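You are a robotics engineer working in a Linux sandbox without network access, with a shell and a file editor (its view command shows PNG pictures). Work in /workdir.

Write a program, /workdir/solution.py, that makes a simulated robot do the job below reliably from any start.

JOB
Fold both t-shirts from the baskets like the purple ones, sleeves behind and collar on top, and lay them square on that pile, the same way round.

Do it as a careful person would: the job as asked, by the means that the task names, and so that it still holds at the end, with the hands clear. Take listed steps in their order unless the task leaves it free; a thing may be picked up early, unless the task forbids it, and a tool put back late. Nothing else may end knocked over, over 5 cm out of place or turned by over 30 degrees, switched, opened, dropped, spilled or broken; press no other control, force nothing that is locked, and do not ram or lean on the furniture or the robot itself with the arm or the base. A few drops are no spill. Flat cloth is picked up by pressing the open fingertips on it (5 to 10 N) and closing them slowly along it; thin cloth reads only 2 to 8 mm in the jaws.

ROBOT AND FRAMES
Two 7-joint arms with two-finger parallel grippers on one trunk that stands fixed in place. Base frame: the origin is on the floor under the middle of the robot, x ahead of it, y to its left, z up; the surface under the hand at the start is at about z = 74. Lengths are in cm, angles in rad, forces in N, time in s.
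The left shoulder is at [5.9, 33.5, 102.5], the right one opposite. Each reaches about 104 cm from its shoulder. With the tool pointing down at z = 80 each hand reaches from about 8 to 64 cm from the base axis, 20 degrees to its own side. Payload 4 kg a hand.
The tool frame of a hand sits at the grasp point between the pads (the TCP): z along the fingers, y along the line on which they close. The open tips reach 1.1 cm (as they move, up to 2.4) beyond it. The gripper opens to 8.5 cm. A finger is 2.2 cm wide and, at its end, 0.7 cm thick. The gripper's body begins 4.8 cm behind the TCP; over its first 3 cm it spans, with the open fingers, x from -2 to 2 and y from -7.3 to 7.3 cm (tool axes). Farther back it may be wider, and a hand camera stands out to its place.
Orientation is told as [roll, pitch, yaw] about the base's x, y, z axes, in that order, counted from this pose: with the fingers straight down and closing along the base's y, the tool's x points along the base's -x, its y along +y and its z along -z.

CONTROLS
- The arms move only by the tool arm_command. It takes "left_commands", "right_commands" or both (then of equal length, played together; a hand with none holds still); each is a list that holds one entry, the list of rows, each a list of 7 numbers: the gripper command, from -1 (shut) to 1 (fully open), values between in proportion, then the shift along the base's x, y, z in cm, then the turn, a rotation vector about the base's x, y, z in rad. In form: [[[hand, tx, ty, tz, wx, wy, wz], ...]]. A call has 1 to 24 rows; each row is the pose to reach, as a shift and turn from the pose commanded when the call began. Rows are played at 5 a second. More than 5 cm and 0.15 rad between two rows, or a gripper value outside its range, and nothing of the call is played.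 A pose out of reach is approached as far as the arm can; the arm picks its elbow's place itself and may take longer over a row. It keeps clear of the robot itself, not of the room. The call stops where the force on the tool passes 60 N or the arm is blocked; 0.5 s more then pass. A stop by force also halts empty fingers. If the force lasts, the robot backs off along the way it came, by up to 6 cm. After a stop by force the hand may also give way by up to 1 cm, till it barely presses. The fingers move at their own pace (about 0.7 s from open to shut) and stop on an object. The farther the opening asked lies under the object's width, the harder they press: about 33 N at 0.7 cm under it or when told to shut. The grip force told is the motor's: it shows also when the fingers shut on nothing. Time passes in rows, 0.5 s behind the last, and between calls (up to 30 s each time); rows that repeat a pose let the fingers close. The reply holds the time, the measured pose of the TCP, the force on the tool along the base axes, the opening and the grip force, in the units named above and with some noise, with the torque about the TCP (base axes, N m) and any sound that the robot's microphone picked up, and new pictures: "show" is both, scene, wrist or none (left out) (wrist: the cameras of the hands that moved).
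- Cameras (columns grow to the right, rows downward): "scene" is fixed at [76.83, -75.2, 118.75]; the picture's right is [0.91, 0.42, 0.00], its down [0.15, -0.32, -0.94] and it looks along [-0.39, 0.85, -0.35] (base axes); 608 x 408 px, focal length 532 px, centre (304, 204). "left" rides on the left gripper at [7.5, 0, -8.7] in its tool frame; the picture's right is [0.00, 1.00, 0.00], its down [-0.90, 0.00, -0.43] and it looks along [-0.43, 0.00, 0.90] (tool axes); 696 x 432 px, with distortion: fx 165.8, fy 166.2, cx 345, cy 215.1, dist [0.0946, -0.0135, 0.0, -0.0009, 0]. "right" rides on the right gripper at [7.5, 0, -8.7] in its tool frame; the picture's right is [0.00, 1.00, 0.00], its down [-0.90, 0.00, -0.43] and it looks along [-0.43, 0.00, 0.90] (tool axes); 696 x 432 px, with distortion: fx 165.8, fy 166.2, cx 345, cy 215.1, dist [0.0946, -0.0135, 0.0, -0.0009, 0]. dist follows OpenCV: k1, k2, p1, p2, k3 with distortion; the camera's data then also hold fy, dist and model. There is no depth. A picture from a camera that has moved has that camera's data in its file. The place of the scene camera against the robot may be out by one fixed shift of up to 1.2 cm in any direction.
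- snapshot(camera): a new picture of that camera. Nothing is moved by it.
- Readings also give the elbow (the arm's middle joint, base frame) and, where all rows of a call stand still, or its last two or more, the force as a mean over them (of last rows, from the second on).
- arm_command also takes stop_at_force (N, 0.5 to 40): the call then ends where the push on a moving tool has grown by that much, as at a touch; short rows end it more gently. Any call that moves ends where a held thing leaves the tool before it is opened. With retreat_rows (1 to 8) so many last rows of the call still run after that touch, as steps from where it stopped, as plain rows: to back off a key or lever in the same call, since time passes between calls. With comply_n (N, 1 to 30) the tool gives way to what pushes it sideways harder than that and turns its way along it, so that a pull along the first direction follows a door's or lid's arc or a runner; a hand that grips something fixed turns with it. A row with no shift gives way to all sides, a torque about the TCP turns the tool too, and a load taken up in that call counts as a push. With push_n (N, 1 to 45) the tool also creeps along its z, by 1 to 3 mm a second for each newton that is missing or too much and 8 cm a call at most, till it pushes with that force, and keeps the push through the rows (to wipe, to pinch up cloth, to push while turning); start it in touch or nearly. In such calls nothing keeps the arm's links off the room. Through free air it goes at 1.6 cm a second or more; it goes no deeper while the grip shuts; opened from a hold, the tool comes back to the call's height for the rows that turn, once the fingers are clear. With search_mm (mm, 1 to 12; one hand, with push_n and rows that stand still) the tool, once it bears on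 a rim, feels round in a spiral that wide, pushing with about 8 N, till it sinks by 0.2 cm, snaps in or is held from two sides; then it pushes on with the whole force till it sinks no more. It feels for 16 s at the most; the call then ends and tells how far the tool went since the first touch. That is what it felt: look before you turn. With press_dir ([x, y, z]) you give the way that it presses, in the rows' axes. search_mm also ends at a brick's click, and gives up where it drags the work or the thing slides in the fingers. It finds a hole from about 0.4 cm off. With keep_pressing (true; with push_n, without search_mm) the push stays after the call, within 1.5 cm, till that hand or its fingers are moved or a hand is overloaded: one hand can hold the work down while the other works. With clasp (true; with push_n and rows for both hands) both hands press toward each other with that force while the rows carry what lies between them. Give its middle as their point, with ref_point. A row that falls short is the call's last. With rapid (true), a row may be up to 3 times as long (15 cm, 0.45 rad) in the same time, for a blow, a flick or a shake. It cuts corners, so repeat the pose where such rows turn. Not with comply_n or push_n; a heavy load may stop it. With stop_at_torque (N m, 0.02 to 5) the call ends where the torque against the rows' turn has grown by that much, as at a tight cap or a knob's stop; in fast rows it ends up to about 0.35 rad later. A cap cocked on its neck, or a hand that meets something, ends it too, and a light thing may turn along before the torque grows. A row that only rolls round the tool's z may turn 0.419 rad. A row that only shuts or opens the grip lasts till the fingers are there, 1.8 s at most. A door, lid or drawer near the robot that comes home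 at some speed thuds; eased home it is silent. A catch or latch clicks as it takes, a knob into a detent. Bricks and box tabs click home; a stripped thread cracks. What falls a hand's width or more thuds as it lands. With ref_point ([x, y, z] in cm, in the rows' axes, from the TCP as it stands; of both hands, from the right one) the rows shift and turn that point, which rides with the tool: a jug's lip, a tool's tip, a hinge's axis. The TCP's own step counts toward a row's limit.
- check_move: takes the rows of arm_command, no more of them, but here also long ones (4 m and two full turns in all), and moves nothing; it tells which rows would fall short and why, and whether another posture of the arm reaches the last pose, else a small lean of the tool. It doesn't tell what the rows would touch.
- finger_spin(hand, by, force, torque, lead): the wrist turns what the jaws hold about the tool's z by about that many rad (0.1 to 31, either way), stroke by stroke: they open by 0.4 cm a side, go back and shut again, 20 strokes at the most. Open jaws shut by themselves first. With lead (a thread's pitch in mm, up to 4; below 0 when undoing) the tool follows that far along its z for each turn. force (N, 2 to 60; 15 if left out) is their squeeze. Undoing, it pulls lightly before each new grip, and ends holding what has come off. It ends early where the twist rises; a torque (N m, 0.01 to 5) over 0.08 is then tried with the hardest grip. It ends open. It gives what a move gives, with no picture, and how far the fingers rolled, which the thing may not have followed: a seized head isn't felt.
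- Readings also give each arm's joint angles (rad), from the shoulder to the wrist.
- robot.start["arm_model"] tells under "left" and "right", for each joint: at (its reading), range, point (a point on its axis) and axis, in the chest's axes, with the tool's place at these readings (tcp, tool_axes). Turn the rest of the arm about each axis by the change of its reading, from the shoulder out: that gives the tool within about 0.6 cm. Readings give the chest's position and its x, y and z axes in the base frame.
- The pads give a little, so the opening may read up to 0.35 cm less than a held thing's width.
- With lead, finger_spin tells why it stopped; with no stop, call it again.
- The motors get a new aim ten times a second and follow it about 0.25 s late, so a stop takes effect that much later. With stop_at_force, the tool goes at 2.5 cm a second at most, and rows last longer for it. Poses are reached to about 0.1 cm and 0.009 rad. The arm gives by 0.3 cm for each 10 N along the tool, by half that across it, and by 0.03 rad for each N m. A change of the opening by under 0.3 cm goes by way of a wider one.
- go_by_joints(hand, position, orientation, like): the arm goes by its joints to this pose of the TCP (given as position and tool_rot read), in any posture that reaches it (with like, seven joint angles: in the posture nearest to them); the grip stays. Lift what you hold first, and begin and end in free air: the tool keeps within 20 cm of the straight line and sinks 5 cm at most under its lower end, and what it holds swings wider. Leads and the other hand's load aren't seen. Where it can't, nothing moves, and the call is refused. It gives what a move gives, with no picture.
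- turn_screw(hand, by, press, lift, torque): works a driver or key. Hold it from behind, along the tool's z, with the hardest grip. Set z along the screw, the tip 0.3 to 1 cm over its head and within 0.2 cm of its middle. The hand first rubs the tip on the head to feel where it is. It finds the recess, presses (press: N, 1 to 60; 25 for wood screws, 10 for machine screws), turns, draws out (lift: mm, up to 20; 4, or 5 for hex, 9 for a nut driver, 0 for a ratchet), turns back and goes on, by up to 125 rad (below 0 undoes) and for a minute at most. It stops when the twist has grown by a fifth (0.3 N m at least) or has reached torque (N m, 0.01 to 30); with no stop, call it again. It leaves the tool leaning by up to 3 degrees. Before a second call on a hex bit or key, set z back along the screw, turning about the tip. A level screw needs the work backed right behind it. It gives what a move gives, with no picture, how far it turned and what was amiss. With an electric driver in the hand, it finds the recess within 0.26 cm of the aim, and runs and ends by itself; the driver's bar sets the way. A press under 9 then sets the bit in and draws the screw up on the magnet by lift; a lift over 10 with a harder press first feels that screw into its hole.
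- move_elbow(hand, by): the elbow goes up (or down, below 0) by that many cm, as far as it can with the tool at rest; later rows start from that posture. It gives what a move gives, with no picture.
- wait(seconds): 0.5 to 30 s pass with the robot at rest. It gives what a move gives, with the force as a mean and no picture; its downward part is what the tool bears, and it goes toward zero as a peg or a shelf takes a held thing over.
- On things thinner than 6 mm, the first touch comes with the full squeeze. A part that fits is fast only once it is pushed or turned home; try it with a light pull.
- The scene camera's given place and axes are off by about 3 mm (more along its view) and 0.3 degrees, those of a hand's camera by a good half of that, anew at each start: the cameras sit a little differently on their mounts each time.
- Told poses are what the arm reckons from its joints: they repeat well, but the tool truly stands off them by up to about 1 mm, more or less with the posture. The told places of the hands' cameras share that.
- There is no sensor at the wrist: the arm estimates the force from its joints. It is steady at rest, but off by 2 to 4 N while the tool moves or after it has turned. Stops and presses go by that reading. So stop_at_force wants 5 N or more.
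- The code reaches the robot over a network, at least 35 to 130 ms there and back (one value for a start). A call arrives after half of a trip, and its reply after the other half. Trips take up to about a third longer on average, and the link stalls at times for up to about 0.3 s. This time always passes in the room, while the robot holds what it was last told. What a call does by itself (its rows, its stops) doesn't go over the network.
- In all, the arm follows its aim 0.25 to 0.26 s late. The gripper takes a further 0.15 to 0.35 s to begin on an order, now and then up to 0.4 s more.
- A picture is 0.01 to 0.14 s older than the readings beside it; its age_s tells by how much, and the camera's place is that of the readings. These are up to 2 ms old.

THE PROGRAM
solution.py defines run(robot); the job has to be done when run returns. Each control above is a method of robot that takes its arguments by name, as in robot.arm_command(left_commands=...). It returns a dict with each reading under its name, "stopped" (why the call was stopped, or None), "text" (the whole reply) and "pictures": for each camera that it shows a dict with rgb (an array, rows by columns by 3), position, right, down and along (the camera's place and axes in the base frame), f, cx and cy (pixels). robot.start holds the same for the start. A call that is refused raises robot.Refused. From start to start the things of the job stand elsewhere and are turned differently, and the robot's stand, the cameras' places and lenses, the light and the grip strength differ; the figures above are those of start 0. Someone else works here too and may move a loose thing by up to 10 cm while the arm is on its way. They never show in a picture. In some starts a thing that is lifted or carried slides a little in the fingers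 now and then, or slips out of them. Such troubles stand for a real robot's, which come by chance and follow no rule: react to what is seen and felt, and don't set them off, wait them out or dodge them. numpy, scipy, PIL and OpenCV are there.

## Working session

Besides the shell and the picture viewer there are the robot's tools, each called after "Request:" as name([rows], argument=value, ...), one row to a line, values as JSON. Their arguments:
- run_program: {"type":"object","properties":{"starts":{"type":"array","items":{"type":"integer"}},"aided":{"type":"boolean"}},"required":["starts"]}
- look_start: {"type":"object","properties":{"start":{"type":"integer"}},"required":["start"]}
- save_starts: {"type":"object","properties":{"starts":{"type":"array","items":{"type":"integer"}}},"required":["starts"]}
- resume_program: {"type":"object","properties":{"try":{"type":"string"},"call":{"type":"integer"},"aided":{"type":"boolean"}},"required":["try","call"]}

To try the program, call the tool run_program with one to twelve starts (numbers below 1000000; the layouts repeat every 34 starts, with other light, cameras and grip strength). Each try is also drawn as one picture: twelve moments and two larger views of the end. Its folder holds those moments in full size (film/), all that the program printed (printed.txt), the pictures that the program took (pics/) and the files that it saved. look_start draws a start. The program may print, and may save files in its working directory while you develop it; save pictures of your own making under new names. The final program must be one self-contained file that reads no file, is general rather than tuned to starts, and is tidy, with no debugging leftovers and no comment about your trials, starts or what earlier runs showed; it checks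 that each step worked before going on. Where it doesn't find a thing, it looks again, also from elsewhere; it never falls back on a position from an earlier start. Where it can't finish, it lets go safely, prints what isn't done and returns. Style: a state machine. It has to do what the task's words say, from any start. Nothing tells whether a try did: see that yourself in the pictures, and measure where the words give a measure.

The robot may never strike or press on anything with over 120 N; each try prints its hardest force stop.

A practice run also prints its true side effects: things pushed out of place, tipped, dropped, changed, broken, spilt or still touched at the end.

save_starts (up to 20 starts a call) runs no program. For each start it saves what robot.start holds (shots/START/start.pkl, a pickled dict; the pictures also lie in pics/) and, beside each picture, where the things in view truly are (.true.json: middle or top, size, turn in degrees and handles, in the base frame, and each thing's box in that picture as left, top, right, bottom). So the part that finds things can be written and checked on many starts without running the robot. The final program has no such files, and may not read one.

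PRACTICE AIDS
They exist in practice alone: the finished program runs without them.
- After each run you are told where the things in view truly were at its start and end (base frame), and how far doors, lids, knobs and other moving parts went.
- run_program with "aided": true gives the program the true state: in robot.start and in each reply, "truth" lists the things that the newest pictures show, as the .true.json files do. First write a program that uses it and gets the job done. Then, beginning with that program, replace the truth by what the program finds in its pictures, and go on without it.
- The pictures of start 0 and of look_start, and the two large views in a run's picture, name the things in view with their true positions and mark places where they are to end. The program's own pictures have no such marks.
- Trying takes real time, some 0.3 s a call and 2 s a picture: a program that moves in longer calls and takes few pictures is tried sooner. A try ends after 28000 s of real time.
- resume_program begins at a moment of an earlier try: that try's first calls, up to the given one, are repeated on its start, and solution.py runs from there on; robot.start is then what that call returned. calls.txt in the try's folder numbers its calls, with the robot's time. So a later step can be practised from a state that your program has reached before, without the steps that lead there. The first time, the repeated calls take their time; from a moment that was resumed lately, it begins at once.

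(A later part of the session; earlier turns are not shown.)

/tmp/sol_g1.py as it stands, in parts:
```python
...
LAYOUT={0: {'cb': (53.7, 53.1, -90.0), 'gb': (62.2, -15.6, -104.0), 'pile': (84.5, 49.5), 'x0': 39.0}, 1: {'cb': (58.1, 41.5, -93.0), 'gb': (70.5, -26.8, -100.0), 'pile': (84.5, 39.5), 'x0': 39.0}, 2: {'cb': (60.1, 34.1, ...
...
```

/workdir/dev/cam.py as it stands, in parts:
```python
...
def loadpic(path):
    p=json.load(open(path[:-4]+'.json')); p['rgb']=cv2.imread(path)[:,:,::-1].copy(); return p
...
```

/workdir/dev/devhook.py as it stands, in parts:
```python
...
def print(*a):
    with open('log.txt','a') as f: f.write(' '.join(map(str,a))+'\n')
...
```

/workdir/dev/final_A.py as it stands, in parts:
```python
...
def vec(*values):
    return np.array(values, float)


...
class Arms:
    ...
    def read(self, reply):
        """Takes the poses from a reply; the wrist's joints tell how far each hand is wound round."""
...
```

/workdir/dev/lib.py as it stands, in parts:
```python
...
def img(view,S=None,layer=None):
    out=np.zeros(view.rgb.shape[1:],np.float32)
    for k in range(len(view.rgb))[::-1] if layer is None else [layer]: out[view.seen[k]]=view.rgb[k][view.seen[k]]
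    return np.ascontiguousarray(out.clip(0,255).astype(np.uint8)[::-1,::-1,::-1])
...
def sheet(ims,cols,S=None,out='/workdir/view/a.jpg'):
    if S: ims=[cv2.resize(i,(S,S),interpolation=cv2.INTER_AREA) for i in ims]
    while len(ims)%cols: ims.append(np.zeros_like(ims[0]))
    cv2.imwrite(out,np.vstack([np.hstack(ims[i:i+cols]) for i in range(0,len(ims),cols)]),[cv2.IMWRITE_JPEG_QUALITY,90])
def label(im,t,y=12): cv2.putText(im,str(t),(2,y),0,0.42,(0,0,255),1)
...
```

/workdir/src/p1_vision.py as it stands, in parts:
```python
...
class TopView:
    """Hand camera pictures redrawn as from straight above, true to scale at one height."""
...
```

```bash
cd /workdir; cat > dev/fin.py <<'EOF'
exec(open('/workdir/dev/lib.py').read())
run=sys.argv[1]; ims=[]
for d in sorted(glob.glob(f'/workdir/runs/{run}_start*')):
    n=int(d.split('start')[-1]); L=LAYOUT[n%34]
    fs=[f for f in sorted(glob.glob(d+'/pics/*.png')) if 'scene' not in f]
    lf=[f for f in fs if 'left' in f][-1]
    p=loadpic(lf)
    v=TopView([p],81.0,vec(*L['pile']),40)
    im=img(v); im=cv2.resize(im,(400,400),interpolation=cv2.INTER_CUBIC); label(im,f'{n} L{n%34} {os.path.basename(lf)}')
    ims.append(im)
sheet(ims,4)
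EOF
python3 dev/fin.py 027; sed -n 1,324p src/p1_vision.py
```

```text
# ---------------------------------------------------------------- pictures

GRIPPER_IN_PICTURE = np.array([(20, 432), (145, 295), (195, 282), (228, 268), (262, 226), (298, 226),
                               (298, 270), (276, 312), (414, 312), (392, 270), (392, 226), (428, 226),
                               (462, 268), (495, 282), (545, 295), (670, 432)])


def project(picture, points):
    """Where points of space show in a hand camera's picture; far outside it if they do not."""
    rays = points - np.asarray(picture["position"])
    depth = np.maximum(rays @ np.asarray(picture["along"]), 1e-3)
    x, y = rays @ np.asarray(picture["right"]) / depth, rays @ np.asarray(picture["down"]) / depth
    k1, k2, p1, p2, k3 = picture["dist"]
    r2 = x * x + y * y
    gain = 1 + k1 * r2 + k2 * r2 ** 2 + k3 * r2 ** 3
    u = picture["f"] * (x * gain + 2 * p1 * x * y + p2 * (r2 + 2 * x * x)) + picture["cx"]
    v = picture["fy"] * (y * gain + 2 * p2 * x * y + p1 * (r2 + 2 * y * y)) + picture["cy"]
    return [np.where(r2 < 4.5, pixel, -99).astype(np.float32) for pixel in (u, v)]


def brightness(rgb):
    return np.maximum(rgb.max(-1), 25.0)


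def warmth(rgb):
    return (rgb[..., 0] - rgb[..., 2]) / brightness(rgb)


def hue(rgb):
    """From 0 for red to 1 for yellow."""
    return (rgb[..., 1] - rgb[..., 2]) / np.maximum(rgb[..., 0] - rgb[..., 2], 5.0)


def is_purple(rgb):
    red, green, blue = np.moveaxis(rgb, -1, 0) / brightness(rgb)
    return (red - green > 0.03) & (blue - green > 0.12)


def is_table(rgb):
    red, green, blue = np.moveaxis(rgb, -1, 0) / brightness(rgb)
    glaring = (rgb.min(-1) > 205) & (green - red > -0.015) & (red - blue < 0.12)
    return (green - red > 0.01) & (blue - red > 0.02) | glaring


class TopView:
    """Hand camera pictures redrawn as from straight above, true to scale at one height."""

    def __init__(self, pictures, z, centre, span, cell=0.25):
        self.cell, self.origin, self.z = cell, centre - np.divide(span, 2), z
        steps = [np.arange(0, extent, cell) for extent in np.broadcast_to(span, 2)]
        self.points = self.origin + np.stack(np.meshgrid(*steps, indexing="ij"), -1)
        self.eyes = np.array([picture["position"] for picture in pictures])
        layers, seen = [], []
        for picture in pictures:
            u, v = project(picture, np.dstack([self.points, np.full(self.points.shape[:2], z)]))
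            clear = cv2.fillPoly(np.ones(picture["rgb"].shape[:2], np.uint8), [GRIPPER_IN_PICTURE], 0)
            smooth = cv2.GaussianBlur(np.asarray(picture["rgb"], np.float32), (0, 0), 0.7)
            layers.append(cv2.remap(smooth, u, v, cv2.INTER_LINEAR, borderMode=cv2.BORDER_REPLICATE))
            seen.append(cv2.remap(clear, u, v, cv2.INTER_NEAREST) > 0)
        self.rgb, self.seen = np.array(layers), np.array(seen)

    def at(self, image, points):
        cells = np.rint((points - self.origin) / self.cell).astype(int)
        return image[np.clip(cells[..., 0], 0, image.shape[0] - 1), np.clip(cells[..., 1], 0, image.shape[1] - 1)]

    def agreed(self, masks):
        """The cells that are marked in every picture that sees them."""
        return (masks | ~self.seen).all(0) & self.seen.any(0)

    def covered_by(self, box, margin):
        """For each picture, the cells that a box stands on or hides."""
        shadows = []
        for eye in self.eyes:
            at_top = eye[:2] + (self.points - eye[:2]) * (eye[2] - box.top) / (eye[2] - self.z)
            shadows.append(np.minimum(box.distance(self.points), box.distance(at_top)) < margin)
        return np.array(shadows)

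    def disc(self, diameter):
        return cv2.getStructuringElement(cv2.MORPH_ELLIPSE, (int(diameter / self.cell) | 1,) * 2)

    def blobs(self, mask, least_area):
        """The connected parts of a mask with their holes filled, largest first."""
        mask = cv2.morphologyEx(mask.astype(np.uint8), cv2.MORPH_OPEN, self.disc(0.8))
        contours = cv2.findContours(mask, cv2.RETR_EXTERNAL, cv2.CHAIN_APPROX_NONE)[0]
        large = [contour for contour in contours if cv2.contourArea(contour) * self.cell ** 2 > least_area]
        return [Blob(self, contour) for contour in sorted(large, key=cv2.contourArea, reverse=True)]


class Blob:
    """A patch of a top view."""

    def __init__(self, view, contour):
        self.view = view
        self.mask = cv2.drawContours(np.zeros(view.points.shape[:2], np.uint8), [contour], 0, 1, -1) > 0
        self.outline = view.origin + contour[:, 0, ::-1] * view.cell
        self.points = view.points[self.mask]
        self.centre = self.points.mean(0)

    def tips(self):
        """The corners and lobes of the outline."""
        disc = self.view.disc(7).astype(np.float32)
        share = self.view.at(cv2.filter2D(self.mask.astype(np.float32), -1, disc / disc.sum()), self.outline)
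        tips = []
        for index in np.argsort(share)[:np.count_nonzero(share < 0.43)]:
            if all(length(self.outline[index] - tip) > 4.5 for tip in tips):
                tips.append(self.outline[index])
        return np.array(tips or [self.outline[share.argmin()]])

    def outward(self, tip):
        return unit(tip - self.points[length(self.points - tip) < 6].mean(0))

    def inner(self, margin):
        return cv2.erode(self.mask.astype(np.uint8), self.view.disc(margin)) > 0

    def inner_points(self, margin):
        return self.view.points[self.inner(margin)]

    def extents(self, frame, axis, stations):
        """For stations along one axis of a frame: where the patch begins and ends along the other."""
        local = frame.local(self.points)
        slabs = np.abs(local[:, axis] - np.reshape(stations, (-1, 1))) < 0.5
        ends = [pick(np.where(slabs, local[:, 1 - axis], void), 1) for pick, void in ((np.min, np.inf), (np.max, -np.inf))]
        return np.where(slabs.any(1), ends, 0.0)

    def centred(self, frame, stations):
        """The frame set on the patch's middle line, as it runs at these stations along it."""
        slope, offset = np.polyfit(stations, self.extents(frame, 0, stations).mean(0), 1)
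        return replace(frame, centre=frame.point(0, offset), angle=frame.angle + np.degrees(np.arctan(slope)))

    def rectangle(self, angle):
        """The rectangle that the patch fills, turned about as given."""
        box, spread = Box(self.centre, angle), np.linspace(-0.36, 0.36, 13)
        for _ in range(2):
            extent = np.ptp(box.local(self.points), axis=0)
            box = self.centred(box, spread * extent[0])
            bounds = np.array([np.median(self.extents(box, axis, spread * extent[axis]), 1) for axis in (1, 0)])
            box = replace(box, centre=box.point(*bounds.mean(1)), size=tuple(np.ptp(bounds, axis=1)))
        return box

    def overhang(self, box):
        return box.distance(self.outline).max()

    def span(self, frame):
        """Where the patch begins and ends along a frame's first axis."""
        along = frame.local(self.outline)[:, 0]
        return along.min(), along.max()

    def colours(self):
        return self.view.rgb[self.view.seen & self.mask]

    def shows_print(self):
        beads = self.view.seen & self.inner(2.5) & (warmth(self.view.rgb) < -0.1)
        return beads.any(0).sum() * self.view.cell ** 2 > 3.0


def best_placement(score, centre, angle, reach, swing):
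    """Searches, coarse to fine, for the place and angle near the given ones with the highest score."""
    best = vec(*centre, angle)
    for spans, steps in (((reach, reach, swing), (0.7, 0.7, 3.0)), ((0.8, 0.8, 3.0), (0.2, 0.2, 0.5))):
        options = best + combinations(*(np.arange(-span, span + step / 2, step) for span, step in zip(spans, steps)))
        scores = np.concatenate([score(part[:, None, :2], part[:, None, 2])
                                 for part in np.array_split(options, len(options) // 4000 + 1)])
        best = options[scores.argmax()]
    return best[:2], best[2], scores.max()


def rectangle_edge(size, count=12):
    """Points along the straight parts of a rectangle's sides, and the outward direction at each."""
    normals = np.repeat(towards(vec(0, 90, 180, 270)), count, 0)
    slide = np.tile(np.linspace(-0.8, 0.8, count), 4)[:, None] * rotated(normals, 90.0)
    return (normals + slide) * np.divide(size, 2), normals


# ---------------------------------------------------------------- finding the things on the table

def whole_table(pictures, z):
    return TopView(pictures, z, vec(65, 15), (120, 200), 0.5)


def find_table_edge(pictures, axis, side, low, high):
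    """Where the table top ends toward one side of an axis, sought between two corners."""
    view = whole_table(pictures, TABLE)
    seen, table, warm = view.seen, is_table(view.rgb), warmth(view.rgb)
    edge = ((view.points > low) & (view.points < high)).all(-1)
    for cells in (1, 3):
        inner, outer = (lambda image, way=way: np.roll(image, way * side * cells, 1 + axis) for way in (1, -1))
        edge = edge & inner(seen & table) & outer(seen) & (outer(warm) - inner(warm) > 0.1)
    votes = edge.any(0).sum(1 - axis)
    if votes.max() * view.cell < 10:
        return None
    return view.origin[axis] + view.cell * np.median(np.flatnonzero(votes > 0.8 * votes.max()))


def find_heaps(pictures, least_warmth=0.45):
    """The rough places of the shirts in their baskets, from left to right."""
    view = whole_table(pictures, BASKET_TOP)
    strong = ((warmth(view.rgb) > least_warmth) & view.seen).any(0)
    strong = cv2.morphologyEx(strong.astype(np.uint8), cv2.MORPH_OPEN, view.disc(2))
    strong = cv2.morphologyEx(strong, cv2.MORPH_CLOSE, view.disc(3))
    return sorted((blob.centre for blob in view.blobs(strong, 90)[:2]), key=lambda centre: -centre[1])


def find_baskets(pictures):
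    """The two baskets from left to right, each sought around its shirt."""
    for least_warmth in (0.45, 0.38, 0.31, 0.24):
        baskets = [find_basket(pictures, heap, 8) for heap in find_heaps(pictures, least_warmth)]
        if len(baskets) == 2 and all(baskets) and baskets[0].centre[1] - baskets[1].centre[1] > 24:
            return baskets
    return None


def find_basket(pictures, near, reach):
    """The basket around a place, found by its rim."""
    view = TopView(pictures, BASKET_TOP, near, 2 * reach + 42)
    edge, normals = rectangle_edge(np.subtract(BASKET_SIZE, 0.4))
    layers = np.log(view.rgb + 20)
    weights = view.seen * (length(view.eyes - vec(*near, BASKET_TOP)) ** -3.0)[:, None, None]
    weights /= weights.sum(0) + 1e-12
    directions = np.arange(0, 180, 15)
    contrast = np.zeros(view.points.shape[:2] + (len(directions),), np.float32)
    for index, direction in enumerate(directions):
        for layer, weight in zip(layers, weights):
            ahead, behind = (view.at(layer, view.points + way * 0.6 * towards(direction)) for way in (1, -1))
            contrast[..., index] += weight * np.minimum(length(layer - ahead) + length(layer - behind), 0.7)

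    def score(centre, angle):
        cells = np.rint((centre + rotated(edge, angle) - view.origin) / view.cell).astype(int)
        across = np.rint((heading(normals) + angle) / 15).astype(int)
        at_rim = lambda turn: contrast[cells[..., 0], cells[..., 1], (across + turn) % len(directions)]
        return (at_rim(0) - at_rim(len(directions) // 2)).mean(-1)

    centre, angle, fit = best_placement(score, near, 0.0, reach, 90)
    return Box(centre, wrap(angle, 180), BASKET_SIZE, BASKET_TOP) if fit > 0.17 else None


def find_purple(pictures):
    """The rough place of the purple pile."""
    view = whole_table(pictures, PILE_TOP)
    deep = view.rgb[..., 2] - view.rgb[..., 1] > 0.24 * brightness(view.rgb)
    blobs = view.blobs((is_purple(view.rgb) & deep & view.seen).any(0), 120)
    return blobs[0].centre if blobs else None


def find_pile(pictures, guess, reach, swing):
    """The pile near a guess, by its purple foot on the sides that face a camera and by its top on the others."""
    views = foot, top = [TopView(pictures, z, guess.centre, 2 * reach + 36) for z in (TABLE + 1.0, guess.top - 1.0)]
    soft = lambda masks: [cv2.GaussianBlur(mask.astype(np.float32), (0, 0), 2.6) for mask in masks]
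    solid = [soft(view.seen * (is_purple(view.rgb) + 0.4 * (warmth(view.rgb) > 0.36))) for view in views]
    table = [soft(is_table(view.rgb) & view.seen) for view in views]
    edge, normals = rectangle_edge(np.subtract(PILE_SIZE, (0.8, 0.7)))
    edge = edge * (1 + edge[:, :1] * vec(0, 0.003))

    def score(centre, angle):
        points, outward, fits = centre + rotated(edge, angle), rotated(normals, angle), []
        for index, eye in enumerate(foot.eyes):
            low, high = (view.at(solid[level][index], points - 0.7 * outward)
                         * view.at(table[level][index], points + 0.7 * outward) for level, view in enumerate(views))
            fits.append(np.where(((eye[:2] - points) * outward).sum(-1) > 0, low, high).mean(-1))
        return np.mean(fits, 0)

    centre, angle, fit = best_placement(score, guess.centre, guess.angle, reach, swing)
    return replace(guess, centre=centre, angle=angle) if fit > 0.11 else None


# ---------------------------------------------------------------- reading a shirt

def find_shirt(view, table, baskets):
    """The largest piece of warm-coloured cloth on the table, told from the baskets by their own colour."""
    warm = warmth(view.rgb)
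    level = np.where(view.rgb.min(-1) > 165, 0.08, 0.15)
    glaring = (view.rgb.min(-1) > 165) & (warm > -0.1)
    for basket in baskets:
        inside = view.seen & (basket.distance(view.points) < -1)
        for layer, cover in enumerate(view.covered_by(basket, 1.5)):
            own = np.percentile(warm[layer][inside[layer]], 25) if inside[layer].sum() > 800 else 0.3
            level[layer][cover], glaring[layer][cover] = max(own + 0.21, 0.15), False
    cloth = view.agreed((warm > level) | glaring) & (view.seen & (warm > level)).any(0) & (table.distance(view.points) < 0)
    blobs = view.blobs(cv2.morphologyEx(cloth.astype(np.uint8), cv2.MORPH_CLOSE, view.disc(1.0)), 120)
    return next((blob for blob in blobs if np.percentile(warmth(blob.colours()), 90) > 0.4), None)


def find_hem(shirt, front, tolerance, near=None):
    """The hem, if it lies open: a box on its middle, as wide as it is, that points away from the collar."""
    best, least = None, tolerance
    down = np.arange(3, 16, 3)
    for left, right in permutations(shirt.tips(), 2):
        width = length(left - right)
        hem = Box((left + right) / 2, wrap(heading(left - right) - 90), (0.0, width))
        begin, end = shirt.span(hem)
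        if not 25.5 < width < 35 or end > 2.8 or begin > -24 or hem.centre[0] < front + 1.5:
            continue
        if near is not None and length(hem.centre - near) > 14:
            continue
        flank = width / 2 + (SHIRT_WIDTH - width) / 2 * down / down[-1]
        model = [hem.point(0, across) for across in np.linspace(-0.5, 0.5, 12) * width]
        model += [hem.point(-depth, side * across) for depth, across in zip(down, flank) for side in (-1, 1)]
        misfit = length(np.array(model)[:, None] - shirt.outline).min(1).mean() + 0.08 * abs(width - 30.5)
        if misfit < least:
            best, least = hem, misfit
    return best


def flat_body(shirt, hem, least_sleeve):
    """The rectangle of the shirt's body, from collar to hem, if it lies flat with its sleeves that far out."""
    stations = np.arange(-21.0, -2.0, 2.0)
    frame = shirt.centred(hem, stations)
    collar, bottom = shirt.extents(frame, 1, np.arange(-8.0, 8.1, 2.0))
    collar, bottom = collar.min(), np.median(bottom)
    sides = np.abs(shirt.extents(frame, 0, stations))
    shoulders = shirt.extents(frame, 0, [collar + 12]) * vec(-1, 1)[:, None]
    neck = np.abs(shirt.extents(frame, 0, [collar + 1.5])).max()
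    if not -5.5 < bottom - collar - SHIRT_LENGTH < 2.2 or np.abs(sides - SHIRT_WIDTH / 2).max() > 1.8:
        return None
    if shoulders.min() < least_sleeve or neck > 11:
        return None
    return replace(frame, centre=frame.point((collar + bottom) / 2, 0), size=(bottom - collar, 2 * np.median(sides)))


def misfit_on(shirt, pile):
    """How far a folded shirt is off a pile's edges, off its size, or out of its own rectangle."""
    laid = shirt.rectangle(pile.angle)
    off_edges = np.abs(np.abs(pile.local(laid.corners())) - np.divide(PILE_SIZE, 2)).max()
    return max(off_edges - 0.5, np.abs(np.subtract(laid.size, PILE_SIZE)).max(), shirt.overhang(laid) + 0.5)
```

View /workdir/view/a.jpg

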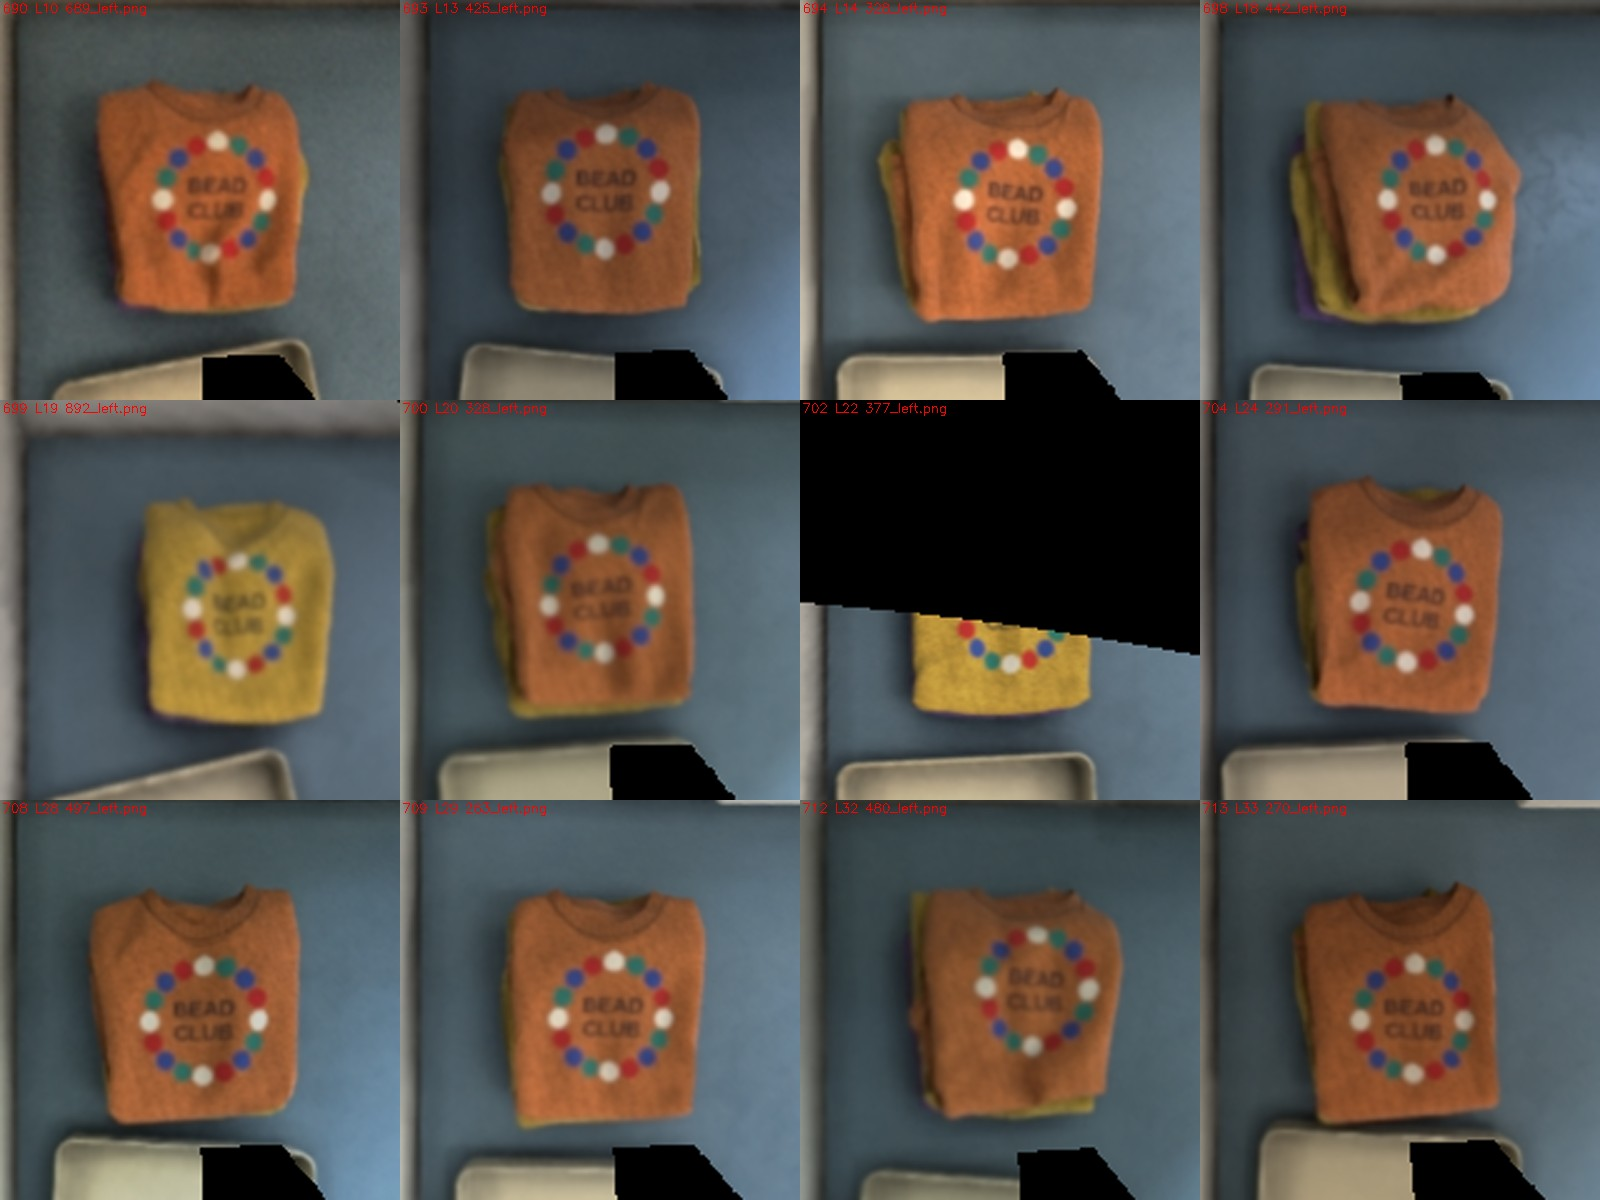

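```bash
cd /workdir; python3 - <<'EOF'
import re
L=[l.split() for l in open('runs/027_start699/calls.txt')]
s=''
for l in L[380:]:
    s+=f"{l[0]}:{float(l[1]):.0f}{l[3][0]}{l[3][-1] if l[3][0]!='a' else ''} "
print(s)
L=[l.split() for l in open('runs/027_start702/calls.txt')]
s=''
for l in L[100:200]:
    s+=f"{l[0]}:{float(l[1]):.0f}{l[3][0]}{l[3][-1] if l[3][0]!='a' else ''} "
print(s)
EOF
ls runs/027_start699/pics | grep png | tr '\n' ' '; ls runs/027_start702/pics | grep png | tr '\n' ' '
```

```text
381:861a 382:863a 383:863st 384:863st 385:867a 386:867st 387:867st 388:870a 389:870st 390:870st 391:872a 392:872st 393:872st 394:875a 395:878a 396:879st 397:879st 398:883a 399:884gs 400:884st 401:884st 402:888a 403:892gs 404:893ce 405:896a 406:898a 407:900a 408:902a 409:908a 410:913a 411:915a 412:918a 413:923a 414:926gs 415:926st 416:927st 417:929ce 418:932a 419:934a 420:936a 421:939a 422:945a 423:947a 424:950a 425:954a 426:954st 427:954st 428:957ce 429:960a 430:962a 431:964a 432:966a 433:972a 434:973a 435:976a 436:980a 437:980st 438:980st 439:982ce 440:986a 441:989a 442:991a 443:997a 444:1002a 445:1005a 446:1008a 447:1012a 448:1012st 449:1012st 450:1014ce 451:1018a 452:1020a 453:1022a 454:1025a 455:1030a 456:1032a 457:1034a 458:1038a 459:1038st 460:1038st 461:1040ce 462:1043a 463:1046a 464:1048a 465:1053a 466:1060a 467:1063a 468:1066a 469:1070a 470:1070st 471:1070st 472:1074ce 473:1077a 474:1080a 475:1082a 476:1088a 477:1090a 478:1093a 479:1096a 480:1096st 481:1096st 482:1099ce 483:1103a 484:1106a 485:1108a 486:1111a 487:1114a 488:1117a 489:1120a 490:1120st 491:1120st 492:1123ce 493:1127a 494:1130a 495:1132a 496:1137a 497:1142a 498:1145a 499:1149a 500:1151gs 501:1152gs 502:1152st 503:1153st 504:1156a 505:1156st 506:1156st 507:1162a 508:1165a 509:1167a 510:1167st 511:1167st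 512:1170a 513:1170st 514:1170st 515:1173a 516:1173st 517:1173st 518:1176a 519:1176st 520:1176st 521:1179a 522:1180st 523:1180st 524:1181a 525:1185a 526:1186gs 527:1186st 528:1186st 529:1187a 530:1188gs 531:1188st 532:1188st 533:1190a 534:1191gs 535:1191st 536:1191st 537:1193ce 538:1198a 539:1201a 540:1203a 541:1205a 542:1210a 543:1214a 544:1217a 545:1222a 546:1223gs 547:1223st 548:1223st 549:1226a 550:1229gs 551:1229st 552:1229st 553:1234a 554:1238a 555:1240a 556:1241st 557:1241st 558:1242a 559:1245a 560:1246gs 561:1246st 562:1247st 563:1251a 564:1255a 565:1257a 566:1257st 567:1257st 568:1258a 569:1262a 570:1264gs 571:1264st 572:1264st 573:1268a 574:1272a 575:1275a 576:1275st 577:1275st 578:1276a 579:1280a 580:1282gs 581:1282st 582:1282st 583:1288a 584:1291a 585:1293a 586:1293st 587:1294st 588:1296a 589:1299a 590:1300gs 591:1300st 592:1300st 593:1302a 594:1305gs 595:1305st 596:1305st 597:1309a 598:1309st 599:1310a 600:1311ce 601:1314a 602:1316a 603:1318a 604:1324a 605:1329a 606:1334a 607:1336a 608:1340a 609:1340st 610:1340st 611:1342ce 612:1346a 613:1348a 614:1350a 615:1352a 616:1358a 617:1361a 618:1363a 619:1366a 620:1367st 621:1367st 622:1368ce 623:1371a 624:1374a 625:1376a 626:1382a 627:1387a 628:1389a 629:1391a 630:1395a 631:1395st 632:1396st 633:1398ce 634:1403a 635:1405a 636:1407a 637:1413a 638:1420a 639:1423a 640:1426a 641:1431a 642:1442gs 643:1442st 644:1442st 645:1445ce 646:1448a 647:1450a 648:1452a 649:1458a 650:1463a 651:1465a 652:1468a 653:1472a 654:1472st 655:1472st 656:1474ce 657:1477a 658:1479a 659:1481a 660:1484a 661:1489a 662:1492a 663:1494a 664:1498a 665:1498st 666:1498st 667:1500ce 668:1503a 669:1506a 670:1508a 671:1510a 672:1515a 673:1518a 674:1521a 675:1524a 676:1524st 677:1524st 678:1526ce 679:1529a 680:1532a 681:1534a 682:1540a 683:1545a 684:1548a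 685:1551a 686:1555a 687:1555st 688:1555st 689:1559ce 690:1562a 691:1564a 692:1566a 693:1568a 694:1571a 695:1573a 696:1577a 697:1577st 698:1578st 699:1580ce 700:1584a 701:1586a 702:1588a 703:1594a 704:1597a 705:1601a 706:1604a 707:1604st 708:1604st 709:1607ce 710:1611a 711:1614a 712:1616a 713:1621a 714:1626a 715:1629a 716:1632a 717:1633gs 718:1633st 719:1634st 720:1637a 721:1637st 722:1637st 723:1643a 724:1647a 725:1649a 726:1649st 727:1649st 728:1652a 729:1652st 730:1652st 731:1655a 732:1655st 733:1655st 734:1658a 735:1658st 736:1658st 737:1661a 738:1664a 739:1666gs 740:1666st 741:1666st 742:1668a 743:1669gs 744:1669st 745:1669st 746:1670a 747:1671gs 748:1671st 749:1671st 750:1673ce 751:1678a 752:1681a 753:1683a 754:1684a 755:1690a 756:1697a 757:1700a 758:1704a 759:1705gs 760:1706st 761:1706st 762:1708a 763:1710gs 764:1710st 765:1710st 766:1713a 767:1713st 768:1713st 769:1718a 770:1722gs 771:1723ce 772:1726a 773:1728a 774:1731a 775:1736a 776:1742a 777:1745a 778:1748a 779:1752a 780:1753gs 781:1757gs 782:1757st 783:1757st 784:1761a 785:1765a 786:1767a 787:1767st 788:1767st 789:1770a 790:1774a 791:1775gs 792:1776st 793:1776st 794:1781a 795:1784a 796:1786a 797:1786st 798:1787st 799:1789a 800:1793a 801:1794gs 802:1794st 803:1794st 804:1799a 805:1802a 806:1804a 807:1804st 808:1804st 809:1806a 810:1810a 811:1810gs 812:1811st 813:1811st 814:1815a 815:1819a 816:1821a 817:1821st 818:1821st 819:1823a 820:1826a 821:1829gs 822:1829st 823:1829st 824:1831a 825:1831st 826:1831st 827:1834a 
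101:232st 102:232st 103:234a 104:234st 105:234st 106:238a 107:239mw 108:242a 109:243mw 110:244a 111:248a 112:248mw 113:249a 114:250mw 115:253a 116:256a 117:256st 118:256st 119:261a 120:264a 121:265mw 122:266a 123:267mw 124:270a 125:273a 126:273st 127:273st 128:277a 129:281a 130:281mw 131:282a 132:283mw 133:286a 134:290a 135:290st 136:290st 137:294a 138:298a 139:298mw 140:299a 141:300mw 142:304a 143:307a 144:307st 145:308st 146:312a 147:316a 148:317mw 149:318a 150:318mw 151:322a 152:326a 153:326st 154:326st 155:330a 156:334a 157:334mw 158:335a 159:336mw 160:340a 161:343a 162:343st 163:344st 164:348a 165:352a 166:353mw 167:354a 168:354mw 169:357a 170:360a 171:360st 172:360st 173:364a 174:368a 175:369mw 176:370a 177:371mw 178:373a 179:376a 180:376st 181:377st 182:381a 183:384a 184:385mw 185:386a 186:387mw 187:390a 188:394a 189:394st 190:394st 191:398a 192:402a 193:402mw 194:404a 195:405mw 196:408a 197:411a 198:411st 199:411st 200:415a 
000_left.png 000_right.png 000_scene.png 005_left.png 006_right.png 010_right.png 019_right.png 023_left.png 041_left.png 042_right.png 056_left.png 057_right.png 071_left.png 072_right.png 084_left.png 085_right.png 096_left.png 097_right.png 110_left.png 111_right.png 114_left.png 115_right.png 120_left.png 121_right.png 123_left.png 124_right.png 126_left.png 127_right.png 129_left.png 130_right.png 133_left.png 134_right.png 138_left.png 139_right.png 142_left.png 143_right.png 147_left.png 148_right.png 171_left.png 172_right.png 177_left.png 178_right.png 180_left.png 181_right.png 183_left.png 184_right.png 186_left.png 187_right.png 192_left.png 193_right.png 195_left.png 196_right.png 209_left.png 210_right.png 221_left.png 222_right.png 233_left.png 234_right.png 245_left.png 246_right.png 257_left.png 259_right.png 270_left.png 271_right.png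 282_left.png 283_right.png 294_left.png 295_right.png 306_left.png 307_right.png 320_left.png 321_right.png 332_left.png 333_right.png 343_left.png 344_right.png 354_left.png 355_right.png 365_left.png 366_right.png 377_left.png 378_right.png 381_left.png 382_right.png 386_left.png 387_right.png 389_left.png 390_right.png 392_left.png 393_right.png 395_left.png 396_right.png 400_left.png 401_right.png 404_left.png 405_right.png 408_left.png 409_right.png 431_left.png 432_right.png 436_left.png 437_right.png 439_left.png 440_right.png 442_left.png 443_right.png 445_left.png 446_right.png 449_left.png 450_right.png 453_left.png 454_right.png 469_left.png 470_right.png 481_left.png 482_right.png 492_left.png 493_right.png 504_left.png 505_right.png 515_left.png 516_right.png 527_left.png 528_right.png 537_left.png 538_right.png 548_left.png 549_right.png 560_left.png 561_right.png 563_left.png 564_right.png 568_left.png 569_right.png 572_left.png 573_right.png 575_left.png 576_right.png 578_left.png 579_right.png 581_left.png 582_right.png 586_left.png 587_right.png 590_left.png 591_right.png 594_left.png 595_right.png 606_left.png 607_right.png 610_left.png 611_right.png 616_left.png 617_right.png 621_left.png 622_right.png 626_left.png 627_right.png 631_left.png 632_right.png 636_left.png 637_right.png 641_left.png 642_right.png 646_left.png 647_right.png 652_left.png 653_right.png 656_left.png 657_right.png 659_right.png 670_left.png 671_right.png 681_left.png 682_right.png 693_left.png 694_right.png 706_left.png 707_right.png 717_left.png 718_right.png 728_left.png 729_right.png 740_left.png 741_right.png 751_left.png 752_right.png 761_left.png 762_right.png 772_left.png 773_right.png 783_left.png 784_right.png 786_left.png 787_right.png 791_left.png 792_right.png 794_left.png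 795_right.png 797_left.png 798_right.png 800_left.png 801_right.png 805_left.png 806_right.png 809_left.png 810_right.png 813_left.png 814_right.png 826_left.png 827_right.png 830_left.png 831_right.png 833_left.png 834_right.png 848_left.png 849_right.png 853_left.png 854_right.png 858_left.png 859_right.png 864_left.png 865_right.png 869_left.png 870_right.png 874_left.png 875_right.png 879_left.png 880_right.png 884_left.png 885_right.png 889_left.png 890_right.png 892_left.png 893_right.png 000_left.png 000_right.png 000_scene.png 004_left.png 005_right.png 009_right.png 019_right.png 021_left.png 038_left.png 039_right.png 055_left.png 056_right.png 070_left.png 071_right.png 084_left.png 085_right.png 097_left.png 098_right.png 113_left.png 114_right.png 116_left.png 117_right.png 131_left.png 132_right.png 135_left.png 136_right.png 149_left.png 150_right.png 159_left.png 160_right.png 169_left.png 170_right.png 179_left.png 180_right.png 189_left.png 190_right.png 199_left.png 200_right.png 209_left.png 210_right.png 219_left.png 220_right.png 229_left.png 230_right.png 238_left.png 239_right.png 248_left.png 249_right.png 258_left.png 259_right.png 268_left.png 269_right.png 277_left.png 278_right.png 287_left.png 288_right.png 296_left.png 297_right.png 307_left.png 308_right.png 318_left.png 319_right.png 327_left.png 328_right.png 339_left.png 340_right.png 348_left.png 349_right.png 358_left.png 359_right.png 367_left.png 368_right.png 377_left.png 378_right.png 
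```

View /workdir/runs/027_start699/film.png

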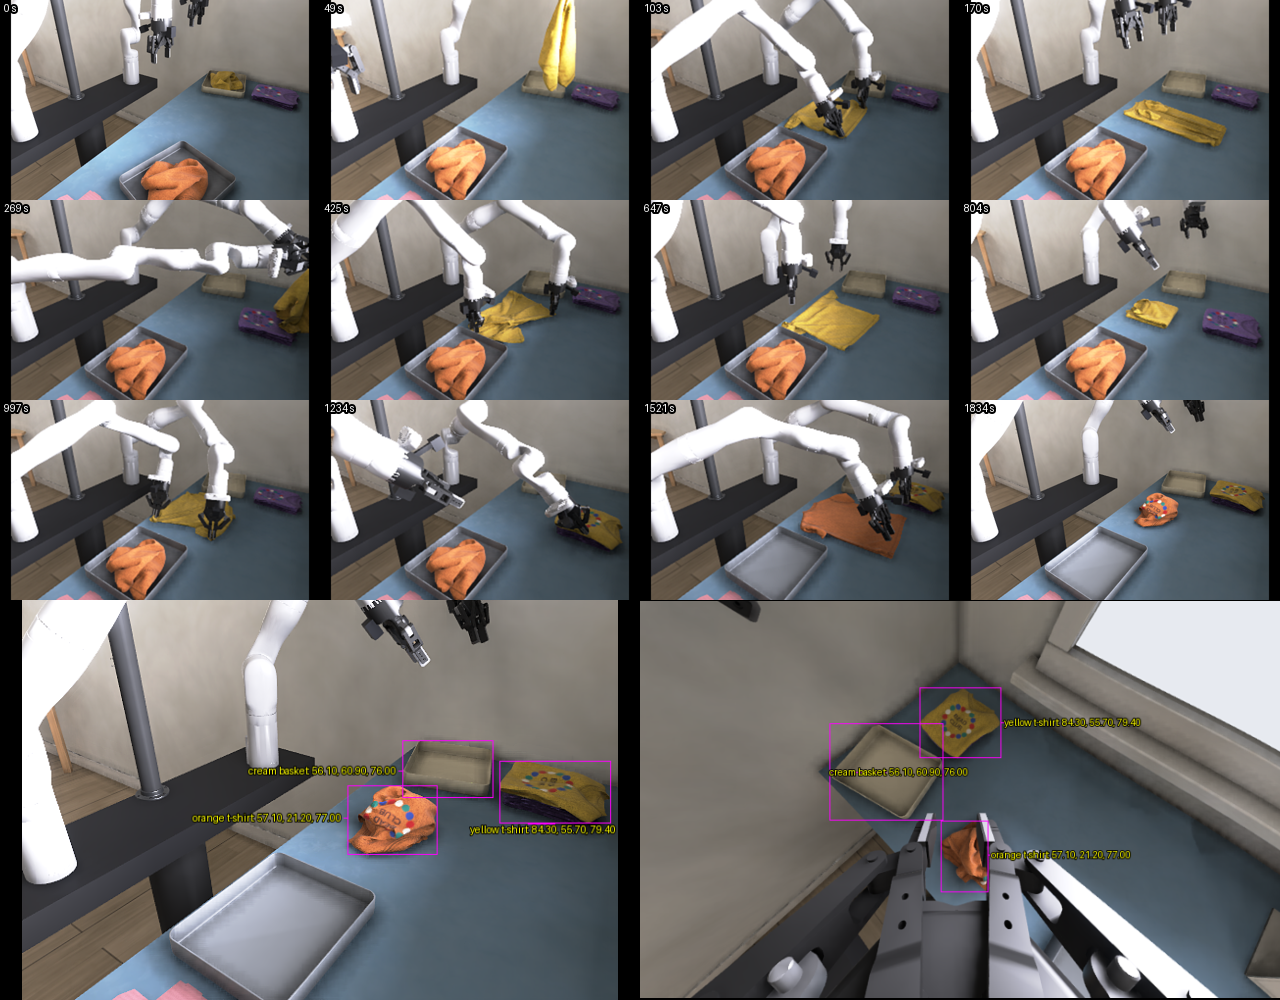

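```bash
cd /workdir; python3 - <<'EOF'
L=[l.split() for l in open('runs/027_start699/calls.txt')]
s=''
for l in L[120:160]+L[350:382]:
    s+=f"{l[0]}:{float(l[1]):.0f}{l[3][0]}{l[3][-1] if l[3][0]!='a' else ''} "
print(s)
EOF
cat > /tmp/v.py <<'EOF'
exec(open('/workdir/dev/lib.py').read())
d='/workdir/runs/027_start699/pics/'
ims=[]
for a,b in ((147,148),(171,172),(408,409),(431,432),(594,595),(606,607),(610,611),(813,814),(826,827),(830,831),(833,834),(848,849)):
    ps=[loadpic(d+f'{a:03d}_left.png'),loadpic(d+f'{b:03d}_right.png')]
    v=TopView(ps,78.0,vec(70,25),80)
    im=img(v); im=cv2.resize(im,(400,400),interpolation=cv2.INTER_CUBIC); label(im,a); ims.append(im)
sheet(ims,4)
EOF
python3 /tmp/v.py; ls runs/027_start699/film
```

```text
121:243ce 122:244ce 123:244ce 124:245ce 125:251a 126:253a 127:255a 128:258a 129:264a 130:266a 131:269a 132:276a 133:282a 134:284a 135:287a 136:292a 137:295gs 138:295st 139:295st 140:300a 141:303a 142:305a 143:305st 144:305st 145:308a 146:309st 147:309st 148:312a 149:312st 150:312st 151:314a 152:314st 153:314st 154:316a 155:319a 156:323gs 157:323st 158:323st 159:327a 160:327st 351:796a 352:797gs 353:797st 354:797st 355:798a 356:799gs 357:799st 358:800st 359:801ce 360:802ce 361:803ce 362:804ce 363:805ce 364:806ce 365:812a 366:814a 367:816a 368:818a 369:824a 370:826a 371:830a 372:836a 373:842a 374:844a 375:847a 376:852a 377:854gs 378:854st 379:854st 380:859a 381:861a 382:863a 
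00_0s.png
01_49s.png
02_103s.png
03_170s.png
04_269s.png
05_425s.png
06_647s.png
07_804s.png
08_997s.png
09_1234s.png
10_1521s.png
11_1834s.png
```

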